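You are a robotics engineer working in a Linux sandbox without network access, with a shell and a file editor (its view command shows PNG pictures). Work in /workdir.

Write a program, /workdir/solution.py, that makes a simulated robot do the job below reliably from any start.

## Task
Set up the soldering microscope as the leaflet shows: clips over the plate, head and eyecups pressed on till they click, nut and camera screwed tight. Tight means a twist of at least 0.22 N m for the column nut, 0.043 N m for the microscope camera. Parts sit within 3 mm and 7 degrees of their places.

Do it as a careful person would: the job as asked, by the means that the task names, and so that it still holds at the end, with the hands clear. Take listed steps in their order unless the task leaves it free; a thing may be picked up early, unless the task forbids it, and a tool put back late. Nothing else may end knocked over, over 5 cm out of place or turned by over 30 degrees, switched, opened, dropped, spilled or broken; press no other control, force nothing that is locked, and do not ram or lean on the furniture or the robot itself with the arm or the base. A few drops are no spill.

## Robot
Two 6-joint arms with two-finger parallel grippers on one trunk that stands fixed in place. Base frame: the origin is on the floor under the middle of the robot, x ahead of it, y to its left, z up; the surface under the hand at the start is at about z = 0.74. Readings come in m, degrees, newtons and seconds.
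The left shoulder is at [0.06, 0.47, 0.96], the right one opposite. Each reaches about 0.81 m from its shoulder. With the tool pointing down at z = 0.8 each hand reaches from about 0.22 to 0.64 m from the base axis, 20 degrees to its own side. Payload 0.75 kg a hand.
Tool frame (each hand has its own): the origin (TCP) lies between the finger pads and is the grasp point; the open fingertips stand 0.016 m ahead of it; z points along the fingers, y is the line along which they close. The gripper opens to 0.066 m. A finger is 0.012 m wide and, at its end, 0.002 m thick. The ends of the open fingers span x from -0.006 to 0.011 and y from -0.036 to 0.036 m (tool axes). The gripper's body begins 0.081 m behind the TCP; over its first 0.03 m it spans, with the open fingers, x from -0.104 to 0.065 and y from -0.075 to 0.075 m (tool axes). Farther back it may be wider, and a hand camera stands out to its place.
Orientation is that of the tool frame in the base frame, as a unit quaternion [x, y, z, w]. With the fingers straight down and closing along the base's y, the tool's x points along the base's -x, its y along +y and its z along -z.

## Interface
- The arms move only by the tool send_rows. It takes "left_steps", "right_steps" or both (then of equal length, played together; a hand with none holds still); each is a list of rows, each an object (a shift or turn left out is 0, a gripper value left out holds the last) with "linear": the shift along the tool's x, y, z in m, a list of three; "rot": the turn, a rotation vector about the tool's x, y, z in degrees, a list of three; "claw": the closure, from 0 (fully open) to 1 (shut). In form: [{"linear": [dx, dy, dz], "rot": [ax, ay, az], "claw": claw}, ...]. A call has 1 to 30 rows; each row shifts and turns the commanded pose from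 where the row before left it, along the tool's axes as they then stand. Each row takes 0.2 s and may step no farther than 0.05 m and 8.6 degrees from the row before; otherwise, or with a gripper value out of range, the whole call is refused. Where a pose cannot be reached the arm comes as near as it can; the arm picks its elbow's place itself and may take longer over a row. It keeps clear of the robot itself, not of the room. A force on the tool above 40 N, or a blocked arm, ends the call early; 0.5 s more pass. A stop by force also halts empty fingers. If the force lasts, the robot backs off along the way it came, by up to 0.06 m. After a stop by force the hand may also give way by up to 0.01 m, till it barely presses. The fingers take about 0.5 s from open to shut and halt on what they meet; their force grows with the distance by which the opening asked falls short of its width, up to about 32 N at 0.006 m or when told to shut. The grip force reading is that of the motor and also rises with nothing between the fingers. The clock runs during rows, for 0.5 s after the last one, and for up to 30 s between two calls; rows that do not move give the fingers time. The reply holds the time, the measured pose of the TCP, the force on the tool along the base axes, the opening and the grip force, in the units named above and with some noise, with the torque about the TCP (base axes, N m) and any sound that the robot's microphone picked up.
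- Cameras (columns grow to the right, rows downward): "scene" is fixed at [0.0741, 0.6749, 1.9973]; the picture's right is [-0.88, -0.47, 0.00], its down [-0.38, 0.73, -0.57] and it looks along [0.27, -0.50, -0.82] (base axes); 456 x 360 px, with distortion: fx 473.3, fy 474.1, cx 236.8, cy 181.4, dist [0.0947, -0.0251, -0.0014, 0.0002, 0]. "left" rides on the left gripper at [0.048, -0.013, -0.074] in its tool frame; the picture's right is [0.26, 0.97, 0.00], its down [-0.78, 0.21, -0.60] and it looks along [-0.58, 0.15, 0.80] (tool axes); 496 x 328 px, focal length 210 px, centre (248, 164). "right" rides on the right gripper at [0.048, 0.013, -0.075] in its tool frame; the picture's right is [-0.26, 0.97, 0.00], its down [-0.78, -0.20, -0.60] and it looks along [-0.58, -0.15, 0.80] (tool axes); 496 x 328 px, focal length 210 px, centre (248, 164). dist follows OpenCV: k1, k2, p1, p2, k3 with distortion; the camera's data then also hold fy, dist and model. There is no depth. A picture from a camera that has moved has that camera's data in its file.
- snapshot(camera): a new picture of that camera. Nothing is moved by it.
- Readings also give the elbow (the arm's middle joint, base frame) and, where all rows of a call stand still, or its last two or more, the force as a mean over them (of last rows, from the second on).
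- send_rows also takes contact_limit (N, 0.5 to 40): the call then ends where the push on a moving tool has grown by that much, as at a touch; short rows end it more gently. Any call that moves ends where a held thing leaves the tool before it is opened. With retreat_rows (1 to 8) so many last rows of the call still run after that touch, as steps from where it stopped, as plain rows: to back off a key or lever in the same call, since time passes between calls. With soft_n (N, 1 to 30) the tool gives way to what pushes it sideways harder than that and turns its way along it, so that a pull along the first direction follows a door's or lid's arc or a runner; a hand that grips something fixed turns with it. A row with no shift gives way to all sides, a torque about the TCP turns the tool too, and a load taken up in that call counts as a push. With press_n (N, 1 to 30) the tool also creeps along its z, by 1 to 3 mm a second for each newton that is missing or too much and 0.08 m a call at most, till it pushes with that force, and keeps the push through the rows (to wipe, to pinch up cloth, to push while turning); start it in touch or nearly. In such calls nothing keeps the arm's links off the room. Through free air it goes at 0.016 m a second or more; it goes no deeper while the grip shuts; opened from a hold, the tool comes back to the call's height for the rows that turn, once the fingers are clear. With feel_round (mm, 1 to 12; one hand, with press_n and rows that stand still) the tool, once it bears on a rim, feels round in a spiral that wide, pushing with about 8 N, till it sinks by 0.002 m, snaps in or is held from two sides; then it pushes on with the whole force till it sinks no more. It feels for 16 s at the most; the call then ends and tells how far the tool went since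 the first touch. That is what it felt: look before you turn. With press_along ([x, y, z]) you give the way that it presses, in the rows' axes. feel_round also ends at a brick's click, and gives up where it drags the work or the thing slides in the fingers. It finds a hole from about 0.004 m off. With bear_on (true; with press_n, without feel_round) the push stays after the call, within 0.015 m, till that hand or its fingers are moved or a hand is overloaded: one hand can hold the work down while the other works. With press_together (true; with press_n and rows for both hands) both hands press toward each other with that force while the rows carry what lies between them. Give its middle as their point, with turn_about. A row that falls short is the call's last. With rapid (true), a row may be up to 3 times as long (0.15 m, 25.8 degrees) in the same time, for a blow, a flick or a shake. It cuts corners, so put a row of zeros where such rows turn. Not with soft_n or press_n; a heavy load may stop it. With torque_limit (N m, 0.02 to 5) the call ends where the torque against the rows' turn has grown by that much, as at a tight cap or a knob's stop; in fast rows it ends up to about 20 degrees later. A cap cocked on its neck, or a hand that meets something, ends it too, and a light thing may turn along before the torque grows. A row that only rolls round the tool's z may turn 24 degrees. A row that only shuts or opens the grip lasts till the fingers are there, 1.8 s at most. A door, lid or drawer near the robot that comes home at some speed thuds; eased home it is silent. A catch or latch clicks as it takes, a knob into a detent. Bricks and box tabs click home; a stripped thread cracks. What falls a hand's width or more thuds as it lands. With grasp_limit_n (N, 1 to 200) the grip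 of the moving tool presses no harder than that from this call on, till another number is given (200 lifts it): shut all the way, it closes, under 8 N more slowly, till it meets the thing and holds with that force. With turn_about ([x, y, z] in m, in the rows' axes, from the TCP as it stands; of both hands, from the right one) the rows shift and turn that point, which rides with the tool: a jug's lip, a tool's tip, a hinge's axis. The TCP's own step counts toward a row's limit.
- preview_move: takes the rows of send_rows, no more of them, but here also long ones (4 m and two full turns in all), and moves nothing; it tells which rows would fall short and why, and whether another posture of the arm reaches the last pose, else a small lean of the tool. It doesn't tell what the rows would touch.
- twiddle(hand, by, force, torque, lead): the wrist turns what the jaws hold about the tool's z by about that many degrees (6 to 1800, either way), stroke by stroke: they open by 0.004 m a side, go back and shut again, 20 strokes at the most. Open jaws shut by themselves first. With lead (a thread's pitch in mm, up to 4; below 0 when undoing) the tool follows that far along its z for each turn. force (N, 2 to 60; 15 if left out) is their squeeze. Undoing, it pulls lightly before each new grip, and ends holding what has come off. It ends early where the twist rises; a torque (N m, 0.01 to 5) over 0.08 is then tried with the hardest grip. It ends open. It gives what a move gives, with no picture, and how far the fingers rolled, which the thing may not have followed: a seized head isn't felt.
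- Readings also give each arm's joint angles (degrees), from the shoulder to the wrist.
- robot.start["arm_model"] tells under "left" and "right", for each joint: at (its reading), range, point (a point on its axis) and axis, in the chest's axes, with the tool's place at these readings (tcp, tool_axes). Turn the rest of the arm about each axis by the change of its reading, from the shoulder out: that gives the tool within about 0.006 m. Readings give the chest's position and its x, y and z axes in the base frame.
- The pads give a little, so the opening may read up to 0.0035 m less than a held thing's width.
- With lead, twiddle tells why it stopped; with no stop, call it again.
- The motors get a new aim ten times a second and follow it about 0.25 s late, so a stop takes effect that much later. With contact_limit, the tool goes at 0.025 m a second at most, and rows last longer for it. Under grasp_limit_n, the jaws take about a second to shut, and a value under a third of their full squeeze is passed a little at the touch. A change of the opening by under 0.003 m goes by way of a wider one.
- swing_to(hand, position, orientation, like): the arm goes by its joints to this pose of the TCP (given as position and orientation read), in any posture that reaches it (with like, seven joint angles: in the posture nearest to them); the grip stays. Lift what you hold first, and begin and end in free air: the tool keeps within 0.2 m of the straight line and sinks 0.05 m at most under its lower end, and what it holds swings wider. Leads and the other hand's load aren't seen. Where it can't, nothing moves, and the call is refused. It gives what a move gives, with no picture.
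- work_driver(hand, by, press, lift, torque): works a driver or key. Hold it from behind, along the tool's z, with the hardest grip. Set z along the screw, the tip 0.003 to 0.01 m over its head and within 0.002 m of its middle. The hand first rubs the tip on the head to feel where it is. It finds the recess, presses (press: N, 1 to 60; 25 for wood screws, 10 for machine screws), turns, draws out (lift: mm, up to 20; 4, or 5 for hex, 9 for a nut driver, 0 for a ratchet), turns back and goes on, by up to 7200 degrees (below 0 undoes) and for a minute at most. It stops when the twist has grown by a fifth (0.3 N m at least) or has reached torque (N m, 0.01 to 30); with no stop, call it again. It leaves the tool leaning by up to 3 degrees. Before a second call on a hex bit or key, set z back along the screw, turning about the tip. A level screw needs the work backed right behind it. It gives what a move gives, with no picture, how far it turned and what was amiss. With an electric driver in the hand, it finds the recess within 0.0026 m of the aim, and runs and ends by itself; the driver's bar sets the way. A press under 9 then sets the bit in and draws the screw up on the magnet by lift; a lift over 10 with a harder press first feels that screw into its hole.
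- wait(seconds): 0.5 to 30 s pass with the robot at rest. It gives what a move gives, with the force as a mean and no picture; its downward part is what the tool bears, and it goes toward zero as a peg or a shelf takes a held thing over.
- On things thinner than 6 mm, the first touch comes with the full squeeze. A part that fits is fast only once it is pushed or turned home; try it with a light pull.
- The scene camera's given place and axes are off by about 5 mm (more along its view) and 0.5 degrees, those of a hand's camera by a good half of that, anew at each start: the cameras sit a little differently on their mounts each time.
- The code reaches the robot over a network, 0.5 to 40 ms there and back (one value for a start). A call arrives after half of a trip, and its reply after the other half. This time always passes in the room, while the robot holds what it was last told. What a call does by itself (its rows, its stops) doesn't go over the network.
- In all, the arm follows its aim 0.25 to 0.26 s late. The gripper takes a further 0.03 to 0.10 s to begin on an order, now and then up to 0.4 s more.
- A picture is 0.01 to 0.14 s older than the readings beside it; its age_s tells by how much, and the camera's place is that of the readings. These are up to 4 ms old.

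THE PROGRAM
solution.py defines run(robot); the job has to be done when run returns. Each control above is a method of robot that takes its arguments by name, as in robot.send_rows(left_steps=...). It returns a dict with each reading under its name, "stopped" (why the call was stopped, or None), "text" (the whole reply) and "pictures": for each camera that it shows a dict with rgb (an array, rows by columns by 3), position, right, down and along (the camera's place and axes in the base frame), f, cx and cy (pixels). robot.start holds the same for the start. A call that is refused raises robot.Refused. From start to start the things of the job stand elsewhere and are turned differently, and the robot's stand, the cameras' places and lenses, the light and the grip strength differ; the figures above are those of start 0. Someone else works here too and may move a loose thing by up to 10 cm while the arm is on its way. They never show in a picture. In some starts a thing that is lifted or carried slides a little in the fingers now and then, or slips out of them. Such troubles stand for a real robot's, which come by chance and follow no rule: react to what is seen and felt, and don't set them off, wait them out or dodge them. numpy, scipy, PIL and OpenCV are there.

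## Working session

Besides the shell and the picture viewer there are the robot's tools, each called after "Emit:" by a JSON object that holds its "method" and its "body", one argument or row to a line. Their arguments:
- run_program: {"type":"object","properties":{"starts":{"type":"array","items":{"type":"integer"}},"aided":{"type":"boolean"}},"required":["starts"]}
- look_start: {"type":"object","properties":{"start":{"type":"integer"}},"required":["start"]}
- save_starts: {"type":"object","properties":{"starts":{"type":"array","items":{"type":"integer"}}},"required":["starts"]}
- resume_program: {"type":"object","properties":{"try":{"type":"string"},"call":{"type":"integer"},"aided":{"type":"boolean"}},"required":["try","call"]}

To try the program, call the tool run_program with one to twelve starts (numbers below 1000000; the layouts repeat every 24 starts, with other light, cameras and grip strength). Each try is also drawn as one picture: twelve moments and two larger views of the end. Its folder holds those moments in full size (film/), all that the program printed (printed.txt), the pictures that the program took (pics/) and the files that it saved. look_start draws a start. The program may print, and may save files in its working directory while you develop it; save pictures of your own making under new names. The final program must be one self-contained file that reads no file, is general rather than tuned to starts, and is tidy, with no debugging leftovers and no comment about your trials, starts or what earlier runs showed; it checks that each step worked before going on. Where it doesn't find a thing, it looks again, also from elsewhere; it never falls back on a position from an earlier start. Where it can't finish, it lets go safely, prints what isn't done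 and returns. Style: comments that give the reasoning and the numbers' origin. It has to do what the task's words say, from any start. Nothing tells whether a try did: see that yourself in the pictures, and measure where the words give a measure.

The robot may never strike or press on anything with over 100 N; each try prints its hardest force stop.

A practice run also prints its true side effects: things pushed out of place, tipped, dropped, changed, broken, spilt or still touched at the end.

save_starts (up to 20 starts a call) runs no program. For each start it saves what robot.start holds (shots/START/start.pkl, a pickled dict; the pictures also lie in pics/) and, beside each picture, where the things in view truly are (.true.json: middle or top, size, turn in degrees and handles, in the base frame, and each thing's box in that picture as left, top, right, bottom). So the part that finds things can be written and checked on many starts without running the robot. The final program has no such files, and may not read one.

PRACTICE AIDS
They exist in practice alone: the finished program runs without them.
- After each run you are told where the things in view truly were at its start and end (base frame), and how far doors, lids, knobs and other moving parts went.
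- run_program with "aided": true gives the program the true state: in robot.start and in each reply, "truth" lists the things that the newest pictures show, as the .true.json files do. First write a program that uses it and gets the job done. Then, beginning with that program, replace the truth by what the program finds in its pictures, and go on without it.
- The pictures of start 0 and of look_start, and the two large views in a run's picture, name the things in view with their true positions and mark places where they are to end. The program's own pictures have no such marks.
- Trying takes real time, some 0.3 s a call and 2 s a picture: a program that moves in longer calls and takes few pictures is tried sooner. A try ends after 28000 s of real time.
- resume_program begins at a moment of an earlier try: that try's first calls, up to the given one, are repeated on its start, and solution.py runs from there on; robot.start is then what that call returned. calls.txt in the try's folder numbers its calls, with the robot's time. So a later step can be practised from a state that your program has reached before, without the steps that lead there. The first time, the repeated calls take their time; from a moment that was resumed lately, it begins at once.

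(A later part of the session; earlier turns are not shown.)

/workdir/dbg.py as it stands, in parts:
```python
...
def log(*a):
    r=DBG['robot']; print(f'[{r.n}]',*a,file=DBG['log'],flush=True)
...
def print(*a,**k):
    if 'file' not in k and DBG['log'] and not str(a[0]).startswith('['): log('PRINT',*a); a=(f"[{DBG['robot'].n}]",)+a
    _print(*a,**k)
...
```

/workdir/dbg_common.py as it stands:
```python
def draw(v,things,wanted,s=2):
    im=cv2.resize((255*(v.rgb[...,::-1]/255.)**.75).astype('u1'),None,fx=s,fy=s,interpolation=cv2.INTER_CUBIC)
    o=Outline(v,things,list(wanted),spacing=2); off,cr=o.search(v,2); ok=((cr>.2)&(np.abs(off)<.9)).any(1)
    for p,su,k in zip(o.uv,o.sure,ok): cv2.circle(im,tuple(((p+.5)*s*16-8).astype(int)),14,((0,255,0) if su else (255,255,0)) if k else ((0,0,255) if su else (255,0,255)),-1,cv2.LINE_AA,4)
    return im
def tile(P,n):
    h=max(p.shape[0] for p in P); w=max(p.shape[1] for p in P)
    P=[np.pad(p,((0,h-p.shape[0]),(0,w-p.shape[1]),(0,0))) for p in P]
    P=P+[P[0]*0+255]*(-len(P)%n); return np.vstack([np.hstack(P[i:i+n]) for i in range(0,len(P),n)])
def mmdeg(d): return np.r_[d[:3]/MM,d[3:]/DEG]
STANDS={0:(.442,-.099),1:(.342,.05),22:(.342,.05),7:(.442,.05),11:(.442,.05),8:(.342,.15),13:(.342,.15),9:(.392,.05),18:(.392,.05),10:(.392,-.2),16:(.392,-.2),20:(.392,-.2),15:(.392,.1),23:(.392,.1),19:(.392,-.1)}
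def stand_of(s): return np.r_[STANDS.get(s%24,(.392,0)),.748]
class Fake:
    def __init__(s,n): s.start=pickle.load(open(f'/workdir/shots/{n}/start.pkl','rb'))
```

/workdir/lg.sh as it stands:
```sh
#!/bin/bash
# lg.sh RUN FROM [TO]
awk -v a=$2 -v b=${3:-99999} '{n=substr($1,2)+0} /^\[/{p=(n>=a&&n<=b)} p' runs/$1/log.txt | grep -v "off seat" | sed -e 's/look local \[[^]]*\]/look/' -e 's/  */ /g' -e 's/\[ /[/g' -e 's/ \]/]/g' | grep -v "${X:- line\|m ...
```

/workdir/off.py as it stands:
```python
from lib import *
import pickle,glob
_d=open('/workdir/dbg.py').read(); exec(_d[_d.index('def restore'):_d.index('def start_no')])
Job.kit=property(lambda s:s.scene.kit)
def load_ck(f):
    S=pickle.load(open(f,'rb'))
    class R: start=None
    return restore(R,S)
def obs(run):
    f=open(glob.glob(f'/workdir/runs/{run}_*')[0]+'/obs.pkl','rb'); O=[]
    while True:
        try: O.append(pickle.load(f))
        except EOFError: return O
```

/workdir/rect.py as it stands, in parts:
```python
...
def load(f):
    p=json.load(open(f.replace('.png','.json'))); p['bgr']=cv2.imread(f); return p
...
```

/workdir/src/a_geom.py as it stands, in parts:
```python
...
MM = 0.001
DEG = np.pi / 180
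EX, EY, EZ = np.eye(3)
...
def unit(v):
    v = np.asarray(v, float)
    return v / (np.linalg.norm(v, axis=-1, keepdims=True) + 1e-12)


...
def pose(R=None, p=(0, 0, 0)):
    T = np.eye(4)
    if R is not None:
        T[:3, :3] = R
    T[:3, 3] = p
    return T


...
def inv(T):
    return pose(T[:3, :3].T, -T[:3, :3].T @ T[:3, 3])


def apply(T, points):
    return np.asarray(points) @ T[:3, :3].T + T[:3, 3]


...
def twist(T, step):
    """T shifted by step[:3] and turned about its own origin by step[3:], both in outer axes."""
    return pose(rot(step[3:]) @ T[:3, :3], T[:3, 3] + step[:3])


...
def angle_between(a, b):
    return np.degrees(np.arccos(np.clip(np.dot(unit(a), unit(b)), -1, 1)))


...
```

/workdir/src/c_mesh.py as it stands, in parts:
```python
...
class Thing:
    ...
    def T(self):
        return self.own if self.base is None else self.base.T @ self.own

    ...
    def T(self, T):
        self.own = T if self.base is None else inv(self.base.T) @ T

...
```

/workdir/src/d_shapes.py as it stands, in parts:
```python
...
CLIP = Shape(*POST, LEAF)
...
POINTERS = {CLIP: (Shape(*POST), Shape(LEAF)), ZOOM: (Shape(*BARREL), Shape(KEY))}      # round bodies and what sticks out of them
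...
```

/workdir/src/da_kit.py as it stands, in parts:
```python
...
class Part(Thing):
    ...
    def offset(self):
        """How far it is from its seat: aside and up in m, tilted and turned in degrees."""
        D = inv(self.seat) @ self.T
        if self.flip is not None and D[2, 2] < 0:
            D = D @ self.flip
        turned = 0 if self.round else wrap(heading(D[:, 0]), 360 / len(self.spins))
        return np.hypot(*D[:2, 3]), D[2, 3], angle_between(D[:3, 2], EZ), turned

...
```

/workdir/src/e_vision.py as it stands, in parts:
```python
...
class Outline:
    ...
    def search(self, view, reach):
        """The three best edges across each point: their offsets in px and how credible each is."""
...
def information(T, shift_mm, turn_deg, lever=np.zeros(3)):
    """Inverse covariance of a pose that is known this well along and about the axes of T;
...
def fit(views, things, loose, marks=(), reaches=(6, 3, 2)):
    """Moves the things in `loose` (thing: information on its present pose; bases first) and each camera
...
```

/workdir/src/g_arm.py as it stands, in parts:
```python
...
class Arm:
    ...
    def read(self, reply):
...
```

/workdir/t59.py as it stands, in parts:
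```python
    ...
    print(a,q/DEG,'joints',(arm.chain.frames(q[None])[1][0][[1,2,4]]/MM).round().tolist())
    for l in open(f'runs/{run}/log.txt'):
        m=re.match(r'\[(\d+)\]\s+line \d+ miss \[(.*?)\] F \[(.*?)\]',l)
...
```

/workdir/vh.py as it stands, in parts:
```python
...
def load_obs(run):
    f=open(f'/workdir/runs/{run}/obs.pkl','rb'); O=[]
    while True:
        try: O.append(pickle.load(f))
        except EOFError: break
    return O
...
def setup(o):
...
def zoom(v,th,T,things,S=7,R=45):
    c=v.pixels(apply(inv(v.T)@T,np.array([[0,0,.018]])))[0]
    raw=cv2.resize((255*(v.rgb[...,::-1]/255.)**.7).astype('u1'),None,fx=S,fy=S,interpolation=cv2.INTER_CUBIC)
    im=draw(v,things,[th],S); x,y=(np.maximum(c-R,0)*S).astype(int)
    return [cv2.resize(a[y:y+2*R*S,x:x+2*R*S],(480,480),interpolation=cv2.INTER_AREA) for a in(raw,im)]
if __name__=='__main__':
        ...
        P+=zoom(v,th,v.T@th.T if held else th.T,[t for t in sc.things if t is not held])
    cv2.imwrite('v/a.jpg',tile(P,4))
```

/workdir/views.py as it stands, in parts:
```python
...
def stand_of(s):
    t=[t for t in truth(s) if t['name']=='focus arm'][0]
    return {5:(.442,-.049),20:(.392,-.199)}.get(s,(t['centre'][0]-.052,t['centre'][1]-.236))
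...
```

View /workdir/v/a.jpg

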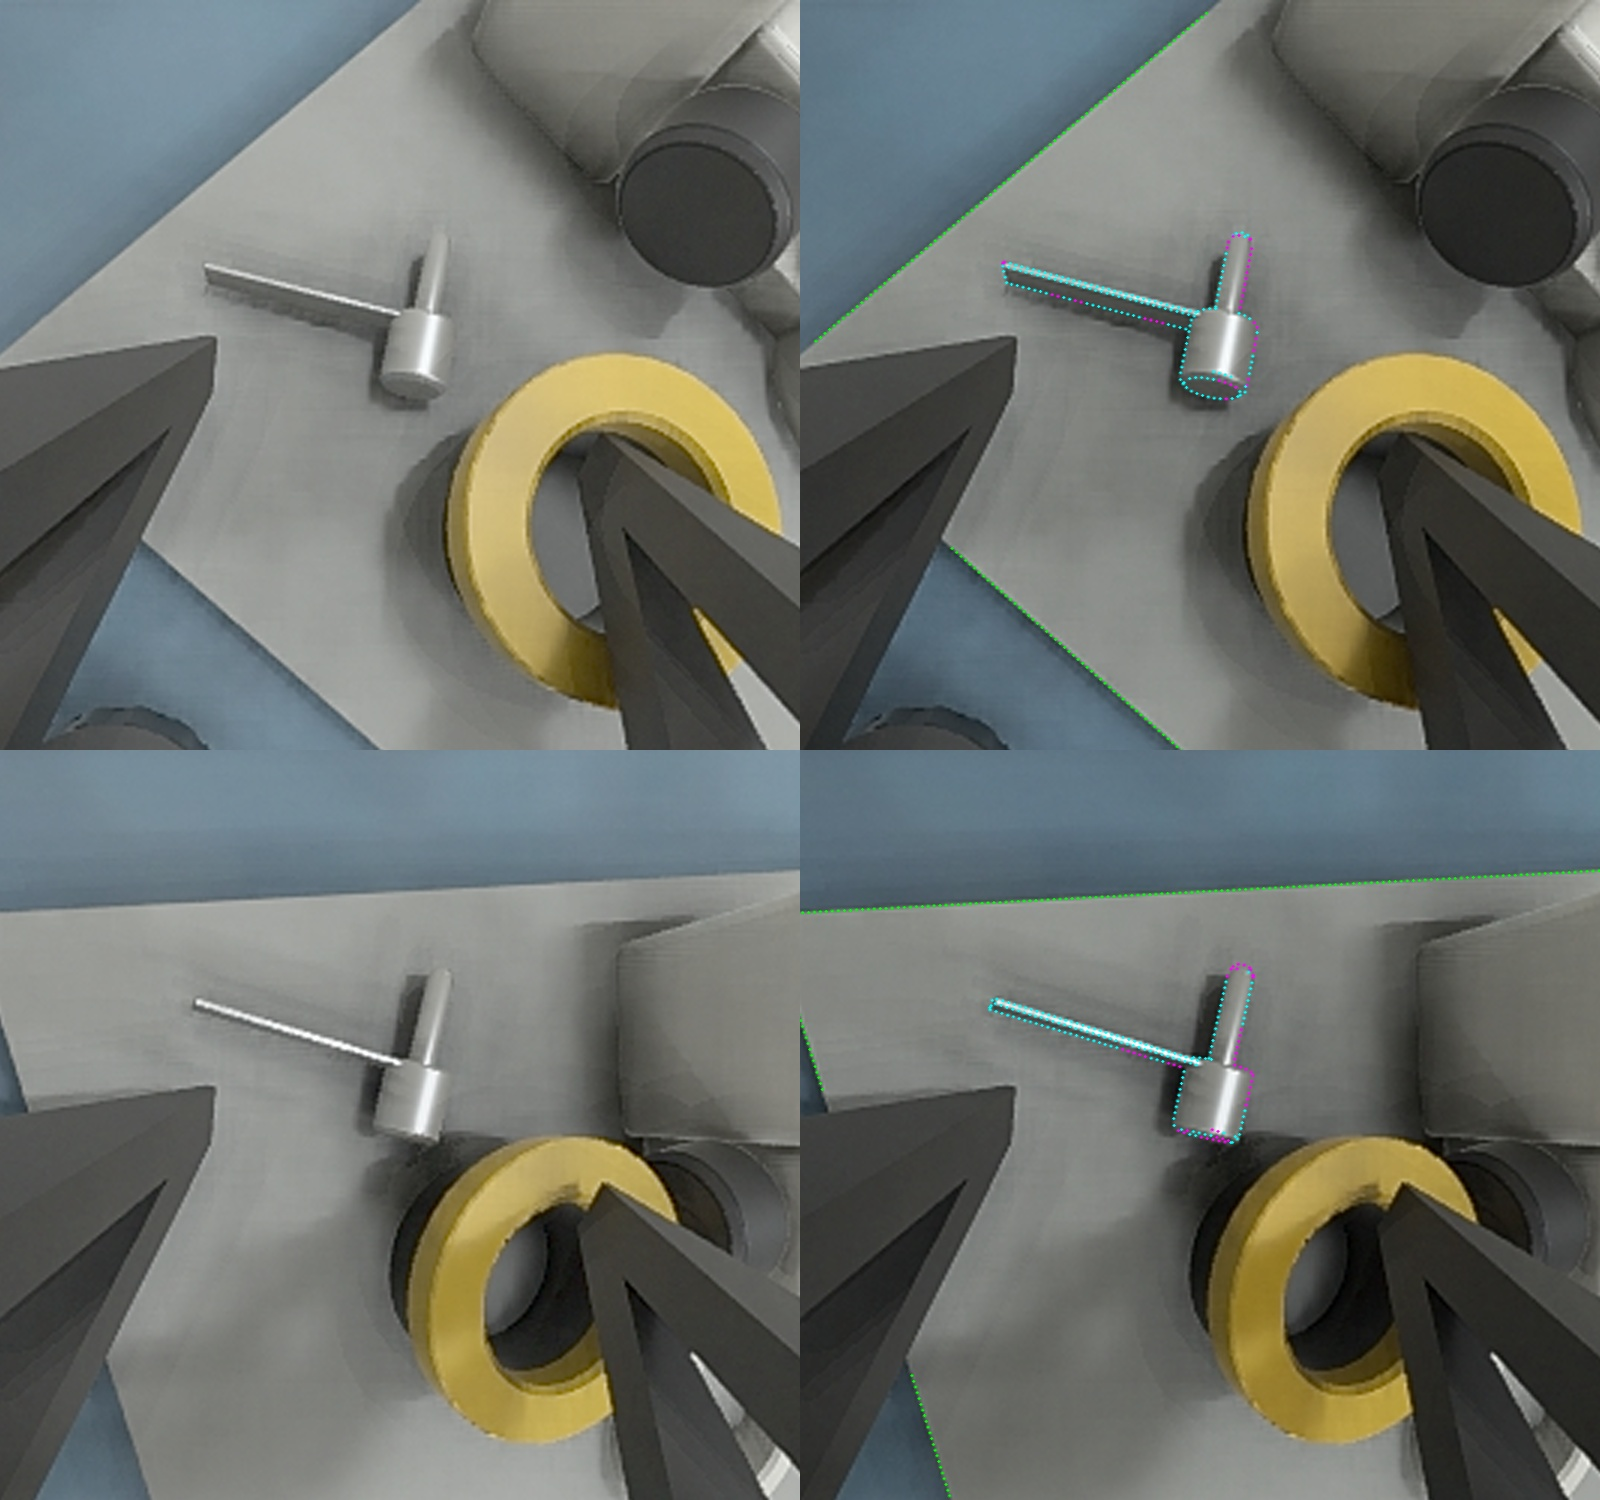

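```bash
cd /workdir; W=165 ./lg.sh 057_start70 596 630 | cut -d' ' -f1-3,7- | tail -28; echo; W=165 ./lg.sh 057_start41 625 654 | tail -22; echo; X=mass W=170 ./lg.sh 057_start45 88 104
```

```text
[597] look stand 0.75 | ring light 0.82/428 d[0.2 -0.2 -0.2 -0.3 -0.5 0.7] truth-me [0.3 -0.4 0.3] tilt 0/1
[597] settle ring 1.1 0.]
[597] CHECKPOINT ring cpu 140s
[597] PLAN zoom 0.7 lean 10 rank 0 final True 1s
[602] look stand 0.58 | zoom body 0.81/565 d[-0.8 0.3 0. 0.3 0.3 -0.4] truth-me [0.1 -0.3 -0.2] tilt 0/0
[602] POINT zoom 0.00 at0 0.00 turned by 0 now 87.3 [-3.0]
[604] look stand 0.65 | zoom body 0.77/1159 d[0.1 0. -0. 0. -0.1 0.3] truth-me [0. -0.3 -0.2] tilt 0/0
[604] POINT zoom 0.00 at0 0.00 turned by 0 now 87.6 [-3.0]
[607] grip 0.0 [-0.2 -0.1 -0.2 -0. 0. -0.1]
[609] look stand 0.29 | held 0.71/647 d[-0.1 0.3 0.2 0. 0. 0.3] truth-me [0.5 -0.8 0.2] tilt 0/0
[612] look stand 0.73 | held 0.68/681 d[0.7 0. 3.2 -0.1 0.2 -0.2] truth-me [0.7 -2. 0.3] tilt 0/0
[614] look stand 0.68 | held 0.69/687 d[0. 0. 0. -0.1 0. 0.] truth-me [1.2 -1.5 0.4] tilt 0/0
[616] touch() h off [0.1 -0.3 -0.2 0. 0.2] F [7.4 16.2 -0.8]
[616] enter() h off [0.1 -0.3 -0.2 0. 0.2] F [7.4 16.2 -0.8]
[619] look stand 0.76 | held 0.71/691 d[0.1 -0. -0.2 0.3 0.3 -0.1] truth-me [1.1 -1.7 0.2] tilt 1/1
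[620] stir(3, 0.001, -> 6.2 off [0.3 -0. 0.1 -0.1 -0.3] F [-7.2 -13.9 -2.3]
[622] look stand 0.75 | held 0.71/689 d[0. -0. -0.1 0.1 -0.2 -0.1] truth-me [1.1 -1.7 0.2] tilt 1/1
[623] stir(4, 0.002, -> 6.0 off [-0. -0.4 -0.1 -0. -0.4] F [-5.9 -14.1 -0.2]
[625] look stand 0.77 | held 0.72/698 d[0.2 0. -0.2 0.4 -0.4 -0.3] truth-me [0.5 -1.9 0.4] tilt 1/1
[626] stir(5, 0.003, -> 5.1 off [-1.3 -0.8 -0.4 0.5 -0.2] F [-1.1 1.5 5.2]
[628] look stand 0.79 | held 0.70/711 d[0.1 -0. -0.1 0.3 -1.5 -0.1] truth-me [0.9 -1.5 0.5] tilt 2/2
[629] stir(6, 0.004, -> 4.3 off [-2.5 -2.3 -0.7 0.6 -0.2] F [-1.8 -1.3 5.7]
[630] PRINT Trying body sticks.

[627] POINT zoom body best 0 0.00 at0 0.00 turned by 0 now -9.4 [170.0]
[629] look stand [0. 0.6 0.4] 0.00 | zoom body 0.79/1096 d[-0. -0. -0.6 -0.6 -1.3 -0.] truth-me [-0.3 0.7 -0.9] tilt 90/90
[629] POINT zoom body best 0 0.00 at0 0.00 turned by 0 now -9.5 [170.0]
[632] grip 0.0 -> 55.5 25.2 [1.1 -0.7 0.2 -0.5 -0.6 0.3]
[634] look stand [0. 0.6 0.4] 0.00 | held 0.70/626 d[0.1 -0. -0. -0.5 -0.9 -0.1] truth-me [-0.2 0.8 -1.3] tilt 91/91
[637] look stand [0.1 0.3 0.4] 0.63 | held 0.76/660 d[0.2 -0.2 0.5 0.3 0.7 -0.1] truth-me [0.2 -0.2 0.3] tilt 2/2
[639] look stand [-0.2 0.3 0.3] 0.69 | held 0.75/669 d[-0. -0. -0. -0. -0. -0.] truth-me [0.9 -0.1 -0.3] tilt 1/1
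[641] touch() h 42.9 -> 32.1 off [0.9 0.4 0.1 -0.1 0.1] F [6. 19.9 -2.9]
[642] stir(3.0, 0.002) h 32.1 -> 25.6 off [-0.8 -0.7 0.9 2. -0.4] F [-3.5 -17.1 -5.2]
[642] enter() h 42.9 -> 25.6 off [-0.8 -0.7 0.9 2. -0.4] F [-3.5 -17.1 -5.2]
[645] look stand [-0.8 0.2 0.2] 0.71 | held 0.74/682 d[0. 0.1 -0.2 0. 0.1 -0.1] truth-me [0.3 -0.1 0.3] tilt 1/1
[646] stir(3, 0.001, 3) h 6.2 -> 3.9 off [-4.9 2.9 0.8 1.7 -0.4] F [8. 20.8 -2.]
[648] look stand [-0.8 0.1 0.2] 0.76 | held 0.75/575 d[-0.3 -0.2 0.2 0.1 6.2 0.] truth-me [1.1 -0.1 0.8] tilt 6/6
[648] lower() h 25.6 -> 3.4 off [1.6 -0.4 -2.8 -5. 0.5] F [3.5 19.2 -2.3]
[649] grip 66.0 -> 65.9 0.1 [-1.6 1.7 1. 0.6 0.7 -0.1]
[652] look stand [-0.4 0.3 0.2] 0.77 | zoom body 0.77/524 d[0.6 0.1 -0.1 0.2 -0.3 0.7] truth-me [-0.3 -0.1 0.9] tilt 6/6
[652] settle zoom body [2.3 3.3 5.9 1.3]
[653] look stand [-0.2 0.3 0.2] 0.80 | zoom body 0.45/585 d[-0.1 1.2 1.2 -0.3 -2.1 -2.8] truth-me [-0.5 0.3 3.1] tilt 6/2
[654] look stand [-0.2 0.4 0.2] 0.80 | zoom body 0.78/519 d[0.1 -0. 0.1 -0.1 0. 0.7] truth-me [-0.4 -0.2 0.8] tilt 6/6
[654] POINT zoom body best 0 0.00 at0 0.00 turned by 0 now 2.1 [-98.0]
[654] PRINT Trying again: the zoom body is not in its place.
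[654] PLAN zoom body right cost 1.2 lean 10 rank 1 final True 1s

[91] look stand [-0. 0. 0.1] 0.87 | stage plate 0.88/260 d[-0. 0.4 0.7 1. 3.9 1.] truth-me [-0.4 0. -0.4] tilt 0/4
[92] line 25 miss [-0.4 0.5 0.3 0. -0.2 -0.2] F [-4. 5. 1.4]
[93] look stand [-0. 0. 0.1] 0.86 | stage plate 0.91/545 d[0.1 -0. -0.2 -0.6 0.2 0.8] truth-me [-0.5 -0. -0.2] tilt 0/4
[94] line 12 miss [-0.3 -1.3 -0.8 -0.2 0.2 0.] F [0.2 -0.4 3.4]
[95] line 7 miss [1.2 0.5 -1.1 0.1 -0.2 0.2] F [1. -0.3 3.8]
[96] line 2 miss [-0.6 -0.3 0.4 0.1 0. -0.1] F [2.6 -3.8 -5.8]
[97] grip 0.0 -> 0.0 24.8 [3.2 -1. 3.6 -0.5 -0.4 0.1]
[97] PRINT Trying again: the fingers missed the stage plate.
[98] grip 66.0 -> 66.1 0.0 [-0.3 0.5 0.2 0.2 0. -0.]
[99] line 12 miss [0.8 -1.4 0.5 0.1 -0. -0.1] F [-0.4 -0.9 -6.8]
[100] line 28 miss [0.9 -0.8 1.3 0. -0.1 -0.1] F [-0.2 0. -5.6]
[100] PLAN stage plate left cost 2.8 lean 0 rank 0 final True 4s
[103] look stand [-0.1 -0. 0.1] 0.84 | stage plate 0.03/251 d[-1. 0.5 0.1 -0.7 0.1 0.7] truth-me [-19.5 -17.6 -0.3] tilt 0/4
[104] look stand [-0.1 -0.1 0.1] 0.84 | stage plate 0.03/246 d[-0.2 -0.2 -1. 2.1 -0.1 1.2] truth-me [-20.2 -16.6 0.8] tilt 0/5
[104] PRINT Trying again: the stage plate is not where it was.
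```

```bash
cd /workdir; cat > t60.py <<'E'
import sys,re
src=open('vh.py').read(); __name__='x'; exec(src)
for run in sorted(glob.glob('runs/05[47]_*')):
    run=run[5:]; O=[o for o in load_obs(run) if o['held']==8]; s=''
    for o in O[:14]:
        v,h=setup(o); off=h.offset()
        if off[0]<8*MM:
            Y={x['name']:x['yaw'] for x in o['truth']}
            s+=f" {o['n']}:h{off[1]/MM:.0f} me{off[3]:.0f} true{Y.get('zoom body',np.nan)-Y.get('focus arm',np.nan):.0f}"
    print(run,s[:230])
E
python t60.py; W=165 ./lg.sh 057_start70 995 1030 | cut -d' ' -f1-3,6- | head -24
```

```text
054_start24  635:h55 me0 true1 637:h42 me0 true1 642:h6 me1 true2 645:h1 me1 true2
054_start27  577:h53 me1 true0 579:h42 me0 true-1 584:h-1 me1 true0
054_start29  687:h54 me0 true1 689:h43 me0 true1 694:h6 me1 true1 697:h-0 me-0 true0
054_start37  591:h57 me0 true2 593:h44 me0 true1 598:h0 me-0 true1
054_start42  570:h54 me0 true1 572:h41 me0 true1 577:h0 me1 true1
054_start43  636:h57 me0 true0 638:h43 me0 true0 643:h-0 me0 true0
054_start46  636:h55 me-0 true0 638:h45 me-0 true0 643:h0 me0 true0
054_start47  507:h53 me0 true3 509:h41 me-0 true2 514:h0 me0 true2
057_start26 
057_start28  964:h54 me0 true-1 966:h42 me0 true0 971:h0 me1 true0
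057_start31  854:h53 me0 true0 856:h42 me0 true0 861:h6 me1 true1 864:h0 me0 true0
057_start32 
057_start33  630:h63 me0 true4 632:h45 me1 true4 637:h5 me0 true3 640:h1 me-0 true4
057_start34  743:h55 me0 true1 745:h41 me0 true1 750:h5 me1 true1 753:h-0 me-0 true1
057_start39  785:h52 me-0 true8 787:h40 me0 true9 793:h6 me0 true10 796:h6 me0 true11 799:h6 me0 true11
057_start40  602:h56 me-0 true0 604:h42 me0 true0 609:h0 me0 true-1
057_start41  637:h57 me-0 true-7 639:h43 me-0 true-8 645:h6 me0 true-7 648:h3 me1 true-8 664:h53 me3 true-7 667:h56 me-0 true-10 669:h42 me0 true-10 674:h6 me0 true-10 677:h6 me-0 true-10
057_start44 
057_start45  673:h55 me-0 true0 675:h41 me-0 true0 680:h6 me0 true0 683:h0 me-0 true0
057_start70  612:h54 me1 true-5 614:h43 me0 true-5 619:h6 me0 true-6 622:h6 me0 true-6 625:h6 me1 true-7 628:h6 me0 true-9 632:h5 me-1 true-10 636:h58 me-0 true-9 638:h39 me-0 true-9 643:h6 me-0 true-9 646:h6 me-0 true-10 649:h6 me-0 true-10 
[995] look stand -0.] 0.85 | held 0.81/290 d[-0.5 0.4 0.1 0.7 0.3 0.8] truth-me [-0.4 -0. -0.2] tilt 0/1
[998] look stand -0.] 0.50 | camera adapter 0.77/194 d[0.6 0.1 -0. 0.2 0.3 0.] truth-me [0.9 -0.1 -0.8] tilt 0/1 | held 0.50/240 d[1.9 -0.3 0.3 0. 4.3 -0.6
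[1000] look stand -0.] 0.57 | camera adapter 0.80/163 d[0.5 0.1 -0. 0. 0.3 -0.1] truth-me [1. -0.2 -0.9] tilt 0/1 | held 0.61/279 d[0.2 -0.1 -1.2 -0.3 3.1 
[1002] touch() h 8.9 off [1.2 0.3 1.1 -0.5 -0.4] F [5.6 10.9 5.6]
[1003] stir(3.0, 0.002) -> 8.8 off [-0.9 -2.1 -0.4 0.3 -0.2] F [3.3 7.4 2.9]
[1005] look stand -0.] 0.57 | camera adapter 0.81/158 d[0.4 0.3 -0.1 0.1 0.3 -0.1] truth-me [0.1 -0.2 -0.8] tilt 0/1 | held 0.60/282 d[0.3 -0.1 -0.6 -0.4 -
[1007] touch() h 9.1 off [0.6 1.3 1.1 -0.8 0.] F [3.6 7.1 9.4]
[1008] stir(3.5, 0.0025) -> 8.8 off [-1.6 -3.7 -0.5 0.2 -0.1] F [5.4 10.5 6.3]
[1010] look stand -0.] 0.43 | camera adapter 0.83/128 d[0.6 0.6 0.1 -0. 0.3 -0.1] truth-me [0.8 -0.5 -1.] tilt 0/1 | held 0.60/283 d[0. -0.1 -0.1 0.2 0. 0.
[1012] touch() h 9.0 off [0.5 2.1 1. -0.7 -0.1] F [2.4 6.2 10.]
[1013] stir(4.0, 0.003) -> 8.7 off [-2.2 -3.3 -0.4 0.2 -0.3] F [5. 9.9 5.8]
[1015] look stand -0.] 0.62 | camera adapter 0.81/163 d[0.4 0.6 -0.1 0.1 0.3 -0.] truth-me [0.9 -0.3 -0.9] tilt 0/1 | held 0.58/282 d[-0. 0. 0.1 -0.3 0. 0.
[1017] touch() h 9.5 off [1.4 1.6 1.1 -0.5 -0.2] F [0.2 0.9 11.8]
[1018] stir(4.5, 0.0035) -> 6.6 off [-2. -3.7 -0.8 0.5 0.] F [1.5 3.7 3.8]
[1020] look stand -0.1] 0.43 | camera adapter 0.84/135 d[0.8 0.9 0.1 0. 0.3 -0.1] truth-me [0.6 0.3 -1.1] tilt 0/1 | held 0.60/282 d[0. 0. -0.1 0. 0.2 -0.1
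[1022] touch() h 8.7 off [0.8 1.2 1.1 -0.6 0.1] F [4. 6.2 9.6]
[1023] stir(5.0, 0.004) -> 8.5 off [-2.3 -3.7 -0.5 0.3 -0.1] F [4. 8.3 6.8]
[1025] look stand -0.] 0.57 | camera adapter 0.81/137 d[0.4 0.8 0.1 0. 0.3 -0.1] truth-me [0.9 0.4 -1.1] tilt 0/1 | held 0.61/282 d[0. -0. -0. 0.2 0.1 0.] 
[1025] PRINT Trying microscope camera does not go in.
[1027] look stand -0.] 0.62 | held 0.62/282 d[0. -0. -0. -0.1 0. 0.] truth-me [3.2 4.1 -2.8] tilt 8/1
```

```bash
cd /workdir; cat src/a_geom.py | grep -A3 "^def " | grep -v "^--" | head -90; cat > mkheld.py <<'E'
import sys,re
src=open('vh.py').read(); __name__='x'; exec(src)
S=[]
for run in sorted(sum([glob.glob(f'runs/{a}_*') for a in sys.argv[1:]],[])):
    run=run[5:]; O=load_obs(run); L=[l for l in open(f'runs/{run}/log.txt')]; k=-1; fresh=True
    for l in L:
        if ' grip 0.0' in l: fresh=True
        if '] look local' not in l: continue
        k+=1; o=O[k]; assert l.startswith(f"[{o['n']}]")
        if o['held'] is None: continue
        p=K[o['held']]
        if fresh:
            g=min(p.grasps,key=lambda g:np.linalg.norm(apply(o['hold'],g.pinch)-apply(inv(g.T),g.pinch))); P=pose(None,g.pinch)
            d=np.array(re.search(r'held \S+ d\[(.*?)\]',l)[1].split(),float)*np.repeat([MM,DEG],3)
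            S.append(dict(run=run,k=o['held'],pinch=g.pinch,hold=twist(o['hold']@P,-d)@inv(P),obs=[])); fresh=False
        o['share']=float(re.search(r'held (\S+)/',l)[1])
        if len(S[-1]['obs'])<6: S[-1]['obs'].append(o)
pickle.dump(S,open('held.pkl','wb')); print(len(S),sum(len(s['obs']) for s in S))
E
python mkheld.py 054 057; ls -la held.pkl; free -g; cat lib.py
```

```text
def unit(v):
    v = np.asarray(v, float)
    return v / (np.linalg.norm(v, axis=-1, keepdims=True) + 1e-12)

def rot(vec):
    """Rotation matrix of a rotation vector in radians."""
    return cv2.Rodrigues(np.asarray(vec, float).reshape(3, 1))[0]

def rotvec(R):
    return Rotation.from_matrix(R).as_rotvec()


def pose(R=None, p=(0, 0, 0)):
    T = np.eye(4)
    if R is not None:
        T[:3, :3] = R
def shift(x=0.0, y=0.0, z=0.0):
    return pose(None, (x, y, z))


def turn(axis, degrees):
    return pose(rot(np.asarray(axis, float) * degrees * DEG))


def inv(T):
    return pose(T[:3, :3].T, -T[:3, :3].T @ T[:3, 3])


def apply(T, points):
    return np.asarray(points) @ T[:3, :3].T + T[:3, 3]


def moved(T, by):
    """T carried along a vector of the outer frame."""
    return pose(T[:3, :3], T[:3, 3] + by)

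def twist(T, step):
    """T shifted by step[:3] and turned about its own origin by step[3:], both in outer axes."""
    return pose(rot(step[3:]) @ T[:3, :3], T[:3, 3] + step[:3])

def difference(A, B):
    """The step for which twist(B, step) is A."""
    return np.r_[A[:3, 3] - B[:3, 3], rotvec(A[:3, :3] @ B[:3, :3].T)]

def angle_between(a, b):
    return np.degrees(np.arccos(np.clip(np.dot(unit(a), unit(b)), -1, 1)))


def wrap(degrees, period=360.0):
    return (degrees + period / 2) % period - period / 2


def align(a, b):
    """The least rotation that takes direction a to direction b."""
    a, b = unit(a), unit(b)
    axis = np.cross(a, b)
def heading(v):
    return np.degrees(np.arctan2(v[1], v[0]))


def poses(R, p):
    """Many poses from rotations (..., 3, 3) and places (..., 3)."""
    T = np.zeros(np.broadcast_shapes(np.shape(R)[:-2], np.shape(p)[:-1]) + (4, 4))
    T[..., :3, :3], T[..., :3, 3], T[..., 3, 3] = R, p, 1
def turns(axis, degrees):
    return poses(Rotation.from_rotvec(np.outer(degrees, axis), degrees=True).as_matrix(), np.zeros(3))


def carry(T, points):
    """Points (p, 3) under each of many poses (n, 4, 4): (n, p, 3)."""
    return points @ T[:, :3, :3].transpose(0, 2, 1) + T[:, None, :3, 3]

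def grid(*lines):
    return np.array(list(itertools.product(*lines)), float)
365 1604
-rw-r--r-- 1 agent agent 793496189 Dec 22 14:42 held.pkl
               total        used        free      shared  buff/cache   available
Mem:               3           0           1           0           2           3
Swap:              0           0           0
import glob,pickle,sys,json,os
for f in sorted(glob.glob('/workdir/src/*.py')): exec(compile(open(f).read(),f,'exec'))
np.set_printoptions(precision=2,suppress=True,linewidth=200)
exec(open('/workdir/dbg_common.py').read())
```

```bash
cd /workdir; cat > e.py <<'E'
import pickle
S=pickle.load(open('held.pkl','rb'))
pickle.dump([s for s in S if s['k'] in(1,2)],open('held_clip.pkl','wb'))
for s in S: s['obs']=s['obs'][:4]
pickle.dump([s for s in S if s['k'] not in(1,2)],open('held_rest.pkl','wb'))
E
python e.py; rm held.pkl; cat > t61.py <<'E'
import sys,re,collections
src=open('vh.py').read(); __name__='x'; exec(src)
np.set_printoptions(precision=1,suppress=True,linewidth=200)
def err(o,p,T,run):
    X=[x for x in o['truth'] if x['name']==p.name]
    if not X: return None
    c=apply(inv(o['board'])@T,p.shape.middle)+stand_of(int(run.split('start')[1]))+[0,.001,0]; e=min(X,key=lambda x:np.linalg.norm(x['centre']-c))
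    return np.linalg.norm(e['centre']-c)/MM,abs(angle_between(T[:3,2],EZ)-e['tilt'])
def recorded(v,things,th,mount,pinch,slid,o):
    th.T=inv(mount)@o['hold']; return o['share']
exec(open('est.py').read())
S=pickle.load(open(sys.argv[1],'rb'))
for name in sys.argv[2:]:
    f=eval(name); R=collections.defaultdict(list); t0=time.time(); bad=[]
    for s in S:
        hold=s['hold']; E=[]
        for j,o in enumerate(s['obs']):
            v,p=setup(o); th=v.near[1]; th.T=inv(o['mount'])@hold; v.info=None
            sh=f(v,[t for t in sc.things if t is not p],th,o['mount'],s['pinch'],1.5 if j<2 else .7,o); hold=o['mount']@th.T
            e=err(o,p,v.T@th.T,s['run'])
            if e: R[p.name].append((*e,sh)); E.append((o['n'],*e,sh))
        if any(e[1]>3.5 or e[2]>5 for e in E): bad.append(f"   {s['run'][2:].replace('_start','_')} {p.name[-6:]} "+' '.join(f'{n}:{a:.0f}/{b:.0f}/{100*c:.0f}' for n,a,b,c in E))
    print(name,f'{time.time()-t0:.0f}s')
    for k,a in R.items():
        a=np.array(a); print(f' {k:18s} n {len(a)} mm',np.quantile(a[:,0],[.5,.9,.97]),'deg',np.quantile(a[:,1],[.5,.9,.97]),'share',100*np.quantile(a[:,2],[.03,.1,.5]))
    print(len(bad),'bad')
    if os.environ.get('V'): print('\n'.join(bad))
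E
echo > est.py; export OMP_NUM_THREADS=1 OPENBLAS_NUM_THREADS=1; V=1 python t61.py held_clip.pkl recorded; V=1 python t61.py held_rest.pkl recorded
```

```text
recorded 0s
 stage clip         n 436 mm [1.2 3.9 6.6] deg [ 1.  10.1 23.4] share [34. 47. 71.]
30 bad
   4_29 e clip 134:2/6/56 138:2/3/48 140:2/3/49 142:1/12/55
   4_43 e clip 149:5/1/74 152:4/3/82 154:4/4/74 158:4/1/80
   4_46 e clip 151:1/3/52 154:1/0/51 156:1/0/34 157:5/10/50 162:5/10/48
   4_46 e clip 218:1/8/31 219:3/0/48 222:1/1/45 223:1/1/48 225:1/1/55 227:0/1/51
   4_47 e clip 127:2/15/35 128:1/1/89 131:1/0/93 133:1/1/94 137:1/4/81
   7_26 e clip 192:3/6/76 194:3/7/75 197:3/6/70 200:3/7/70 202:4/6/73 206:2/0/76
   7_26 e clip 239:1/2/72 243:1/0/65 245:1/2/65 250:2/10/57 255:4/19/53 260:11/47/47
   7_26 e clip 304:22/0/56 307:22/0/49 309:17/90/46 313:15/90/38 314:22/76/47
   7_26 e clip 336:4/9/64 339:5/10/51 341:4/9/56 346:5/8/62 351:4/8/62 356:4/7/63
   7_26 e clip 375:1/0/82 378:3/1/35 379:2/0/74 381:1/2/82 385:4/11/79 388:4/13/66
   7_26 e clip 488:1/0/65 491:1/1/52 493:1/0/56 498:1/1/58 503:5/14/53 506:5/12/62
   7_28 e clip 488:1/1/73 491:3/14/60 493:4/15/57 495:4/17/72
   7_28 e clip 511:2/5/68 514:3/5/66 516:4/5/74 521:3/3/61
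   7_31 e clip 158:1/6/84 161:1/5/78 163:1/5/78 168:2/0/85
   7_31 e clip 185:4/7/70 189:3/4/61 191:5/11/47 196:7/31/37 197:5/22/55 200:5/24/37
   7_31 e clip 247:2/5/78 251:1/4/68 253:3/12/31 254:3/3/47 259:2/17/45 263:4/12/46
   7_31 e clip 307:4/1/81 311:3/0/73 313:4/1/69 318:3/30/62 323:3/31/64 328:3/30/65
   7_31 e clip 436:2/13/73 439:1/15/71 441:1/15/72 443:3/16/74
   7_32 e clip 150:1/6/76 153:0/6/60 155:1/5/65 159:1/4/76
   7_32 e clip 179:0/3/55 182:1/1/71 184:6/28/22 185:7/17/50 190:10/79/21 191:4/59/41
   7_34 e clip 139:2/6/38 140:1/6/43 143:2/6/29 144:2/7/29 146:1/6/15 147:2/7/21
   7_34 e clip 198:2/3/37 199:6/5/38 202:1/2/38 203:6/7/28 205:1/2/39 206:6/7/36
   7_39 e clip 125:1/1/34 126:4/8/45 129:1/1/73 131:1/1/72 133:1/1/66
   7_39 e clip 150:3/14/72 153:3/12/57 155:3/15/59 160:5/23/48 163:10/40/46
   7_39 e clip 217:1/0/68 220:2/9/55 222:1/9/49 224:2/1/56
   7_39 e clip 260:1/2/86 264:1/0/86 266:1/1/86 270:2/7/70 273:2/2/72 276:3/5/66
   7_40 e clip 221:2/2/50 224:1/3/45 225:2/0/53 227:3/8/42 228:2/7/47 233:2/0/62
   7_41 e clip 190:4/9/45 191:3/1/63 194:2/0/59 196:2/0/68 198:2/0/65
   7_44 e clip 155:6/20/21 156:7/9/76 158:6/10/73 161:8/11/74 163:7/12/73 165:7/12/73
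   7_70 e clip 175:2/1/51 178:2/1/43 179:6/14/29 181:2/1/30 182:3/7/43 187:2/2/30
recorded 1s
 stage plate        n 81 mm [0.8 1.5 1.9] deg [0.5 1.6 3. ] share [64.4 71.  82. ]
 long spacer        n 84 mm [0.8 1.3 1.4] deg [  0.4   1.  179.1] share [68.  71.  79.5]
 focus arm          n 88 mm [0.8 1.4 6.8] deg [0.5 0.9 2.1] share [41.6 60.  65.5]
 red collar         n 76 mm [0.9 1.5 1.6] deg [1.  2.3 2.7] share [56.5 60.  71.5]
 column nut         n 72 mm [0.8 1.5 1.7] deg [0.4 0.8 2. ] share [57.8 66.1 79. ]
 ring light         n 68 mm [1.2 2.2 2.8] deg [0.5 0.7 0.8] share [73. 78. 85.]
 zoom body          n 104 mm [1.1 2.2 2.5] deg [0.3 0.7 1.3] share [61. 63. 69.]
 microscope head    n 76 mm [1.  2.1 3.5] deg [0.6 0.9 1.8] share [30.5 61.  70. ]
 eyepiece           n 145 mm [1.3 2.7 3.4] deg [0.6 2.7 3.5] share [60. 63. 70.]
 eyecup             n 136 mm [1.2 2.5 2.8] deg [0.8 1.7 2.3] share [71. 73. 81.]
 camera adapter     n 64 mm [1.  2.1 2.7] deg [0.3 0.9 1.6] share [63.8 66.3 79. ]
 microscope camera  n 72 mm [1.2 2.4 3.9] deg [0.5 2.2 4. ] share [57.4 74.  81. ]
11 bad
   4_29 us arm 325:1/0/65 331:15/23/14 332:14/2/19 334:14/22/13
   4_43 epiece 729:7/1/51 732:2/2/64 734:2/1/65 739:2/2/63
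   7_33 e head 671:1/0/74 674:4/1/74 676:4/1/73 679:4/0/74
   7_33 epiece 702:2/3/61 705:4/0/66 707:4/0/64 712:3/0/60
   7_33 epiece 731:3/4/61 734:3/1/74 736:3/1/66 742:4/1/64
   7_39 camera 1087:1/2/79 1091:4/1/74 1093:2/3/67 1098:1/1/69
   7_40 spacer 276:1/1/83 280:0/178/86 282:1/180/88 287:1/180/85
   7_41 spacer 278:1/2/83 281:1/176/91 283:1/179/90 288:1/180/77
   7_45  plate 188:2/6/61 191:2/3/64 193:2/4/62 198:2/2/65
   7_70 camera 995:0/1/81 998:3/3/50 1000:5/3/61 1005:5/7/60
   7_70 camera 1108:1/1/82 1111:3/4/57 1113:2/5/56 1118:2/0/85
```

```bash
cd /workdir; sed -i 's/(480,480)/(320,320)/; s/tile(P,4)/tile(P,6)/' vh.py; python vh.py 054_start29:134 054_start46:156 054_start47:127 28:491 31:436 34:139 34:198 40:225 41:190 70:179 31:318 054_start43:152
```

```text
(no output)
```

View /workdir/v/a.jpg

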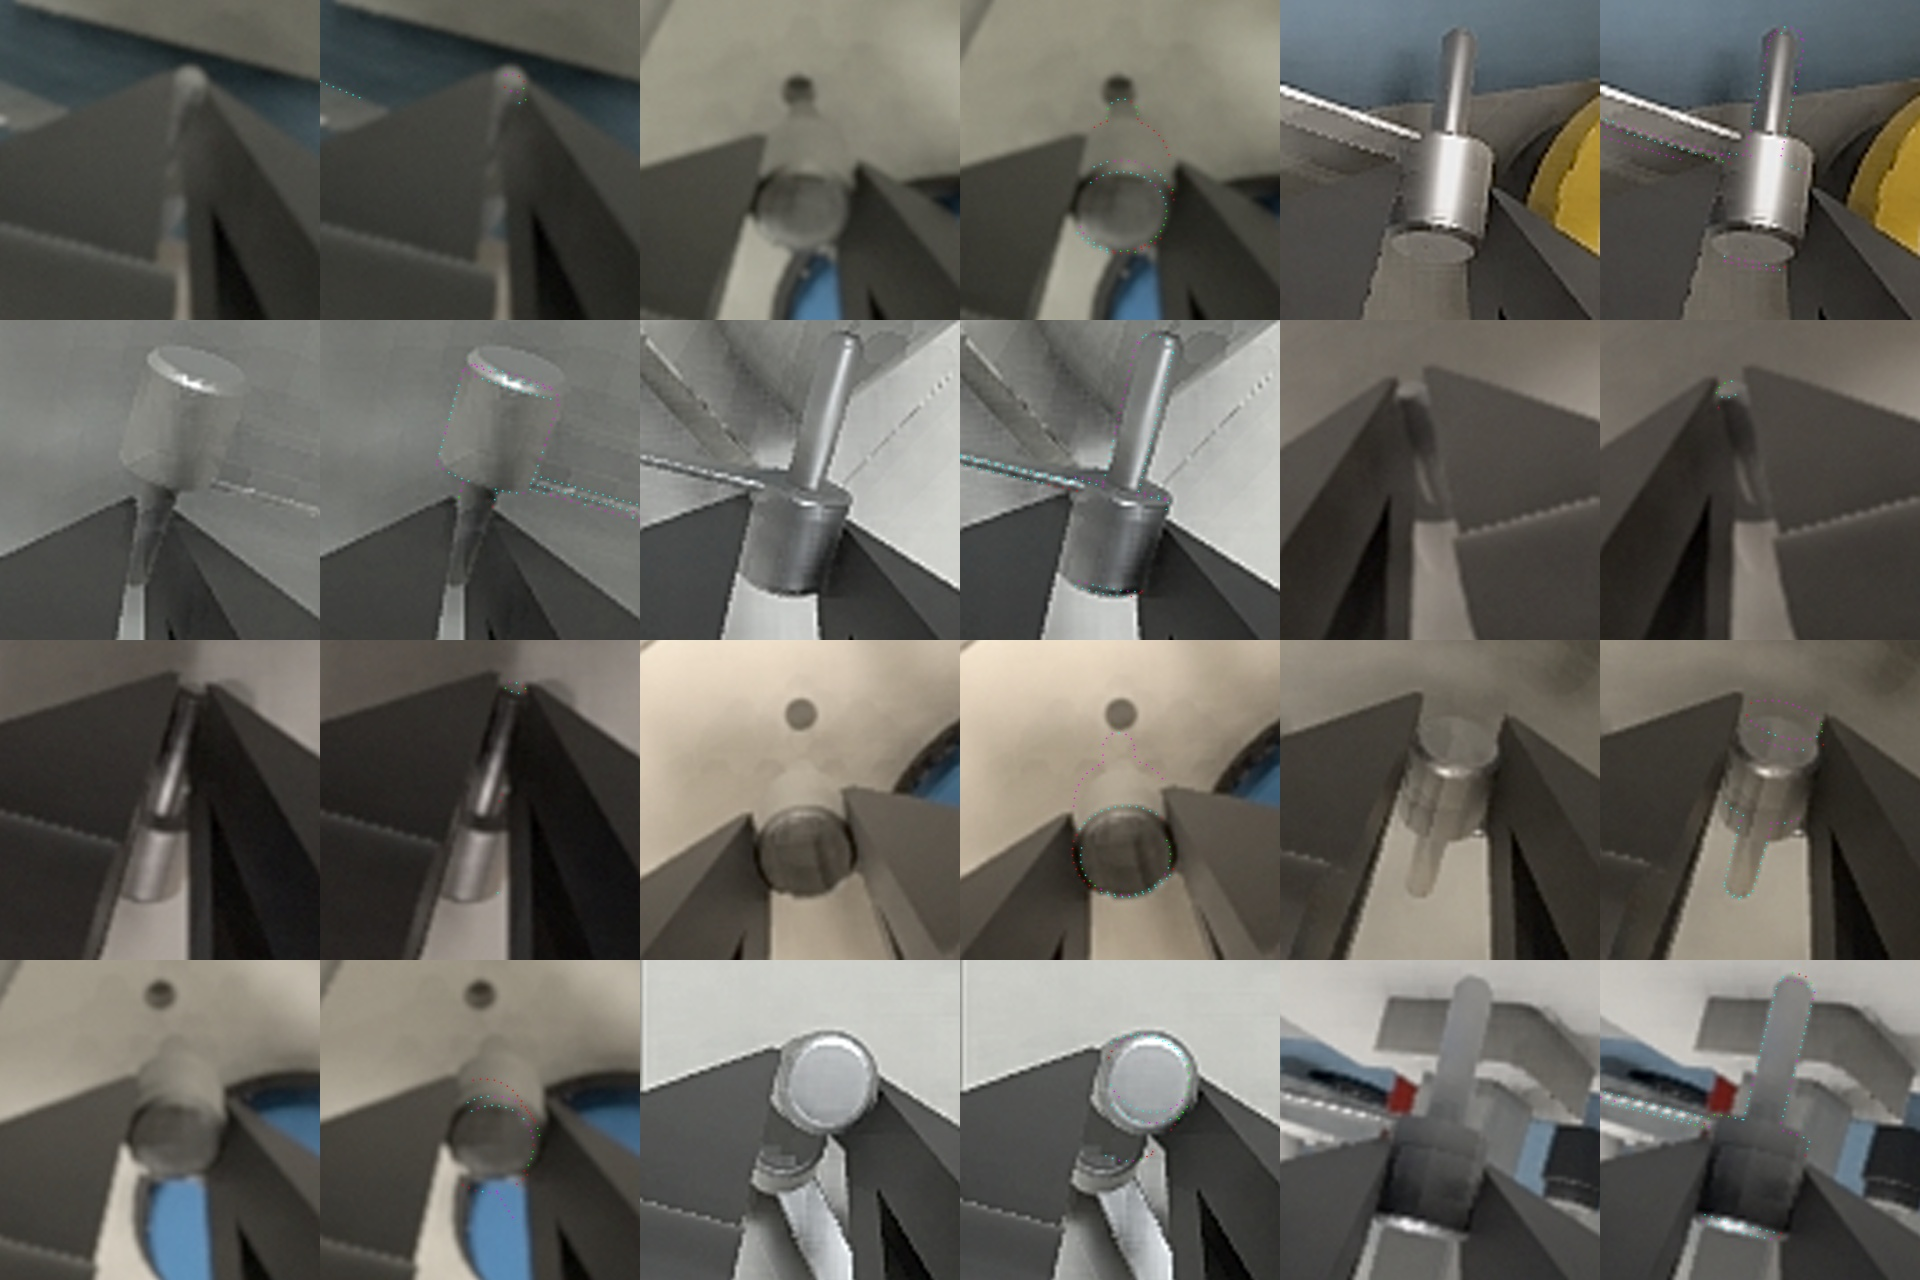

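```bash
cd /workdir; cat > est.py <<'E'
def info_of(mount,th,pinch,slid): return information(inv(mount),(slid,.4,slid),(.5+.7*slid,2.5*slid,.5+.7*slid),th.T[:3,:3]@pinch)
def none(v,things,th,mount,pinch,slid,o): return 0
def near(v,things,th,mount,pinch,slid,o): return fit([v],things,{th:info_of(mount,th,pinch,slid)},(),(6,3,2))[th][0]
def post(v,things,th,mount,pinch,slid,o):
    th.shape=POINTERS[CLIP][0]; r=near(v,things,th,mount,pinch,slid,o); th.shape=CLIP; return r
def edgeon(th):
    return abs(unit(apply(th.T,np.array([.03,0,.02])))@th.T[:3,2])
def auto(v,things,th,mount,pinch,slid,o):
    return (post if edgeon(th)<.3 else near)(v,things,th,mount,pinch,slid,o)
E
export OMP_NUM_THREADS=1 OPENBLAS_NUM_THREADS=1; python t61.py held_clip.pkl none near & python t61.py held_clip.pkl post auto > o2.txt; wait; cat o2.txt; V=1 python t61.py held_clip.pkl none
```

```text
none 0s
 stage clip         n 436 mm [1.4 4.3 8.2] deg [ 1.1 10.2 21. ] share [0. 0. 0.]
29 bad
near 9s
 stage clip         n 436 mm [1.2 3.5 6.7] deg [ 1.  11.5 26.4] share [29.2 41.7 71.2]
25 bad
post 8s
 stage clip         n 436 mm [1.3 3.9 6.9] deg [ 0.8  9.5 24.6] share [23.9 38.  59.4]
22 bad
auto 9s
 stage clip         n 436 mm [1.2 3.5 6.8] deg [ 0.9  9.  24. ] share [26.1 40.1 68.8]
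22 bad
none 0s
 stage clip         n 436 mm [1.4 4.3 8.2] deg [ 1.1 10.2 21. ] share [0. 0. 0.]
29 bad
   4_24 e clip 176:1/8/0 179:2/5/0 181:2/3/0 185:1/4/0
   4_29 e clip 134:2/12/0 138:2/12/0 140:2/12/0 142:3/22/0
   4_29 e clip 251:3/1/0 254:3/1/0 256:2/1/0 260:4/0/0
   4_37 e clip 123:2/2/0 126:1/2/0 128:1/1/0 131:3/9/0
   4_37 e clip 211:3/2/0 214:4/2/0 216:4/3/0 218:4/2/0
   4_43 e clip 149:5/0/0 152:5/1/0 154:5/0/0 158:5/3/0
   4_43 e clip 209:1/1/0 212:2/4/0 214:3/9/0 216:3/7/0
   4_43 e clip 260:4/1/0 263:4/2/0 265:4/0/0 269:4/0/0
   4_46 e clip 218:1/11/0 219:2/11/0 222:0/11/0 223:0/11/0 225:1/10/0 227:0/10/0
   4_47 e clip 127:4/19/0 128:4/19/0 131:3/18/0 133:4/19/0 137:3/15/0
   7_26 e clip 161:2/0/0 164:2/0/0 166:2/0/0 170:4/1/0
   7_26 e clip 192:1/1/0 194:1/1/0 197:1/0/0 200:1/0/0 202:1/1/0 206:2/7/0
   7_26 e clip 239:1/0/0 243:2/1/0 245:2/1/0 250:3/12/0 255:6/21/0 260:12/41/0
   7_26 e clip 304:22/1/0 307:22/0/0 309:18/89/0 313:15/90/0 314:15/90/0
   7_26 e clip 336:5/10/0 339:6/10/0 341:5/8/0 346:6/7/0 351:6/5/0 356:6/3/0
   7_26 e clip 375:1/2/0 378:4/0/0 379:4/0/0 381:4/1/0 385:6/11/0 388:7/10/0
   7_26 e clip 488:1/0/0 491:1/0/0 493:1/1/0 498:1/0/0 503:5/13/0 506:5/10/0
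   7_31 e clip 185:6/11/0 189:4/3/0 191:7/3/0 196:9/27/0 197:8/27/0 200:9/13/0
   7_31 e clip 247:2/11/0 251:2/1/0 253:6/2/0 254:6/2/0 259:6/6/0 263:6/5/0
   7_31 e clip 307:4/3/0 311:4/1/0 313:4/0/0 318:3/28/0 323:3/28/0 328:3/27/0
   7_31 e clip 436:2/8/0 439:2/9/0 441:1/9/0 443:2/9/0
   7_32 e clip 179:4/12/0 182:4/7/0 184:9/19/0 185:9/20/0 190:13/71/0 191:13/71/0
   7_34 e clip 139:1/6/0 140:1/6/0 143:2/6/0 144:2/6/0 146:1/6/0 147:2/6/0
   7_39 e clip 150:2/1/0 153:2/1/0 155:2/1/0 160:3/9/0 163:9/24/0
   7_39 e clip 217:2/1/0 220:2/10/0 222:2/9/0 224:2/1/0
   7_39 e clip 260:2/9/0 264:4/4/0 266:3/8/0 270:5/1/0 273:5/3/0 276:7/0/0
   7_41 e clip 124:1/2/0 127:1/2/0 129:1/1/0 131:1/5/0
   7_41 e clip 190:4/8/0 191:4/8/0 194:3/9/0 196:3/9/0 198:3/8/0
   7_44 e clip 155:5/21/0 156:5/21/0 158:4/21/0 161:4/21/0 163:4/21/0 165:4/21/0
```

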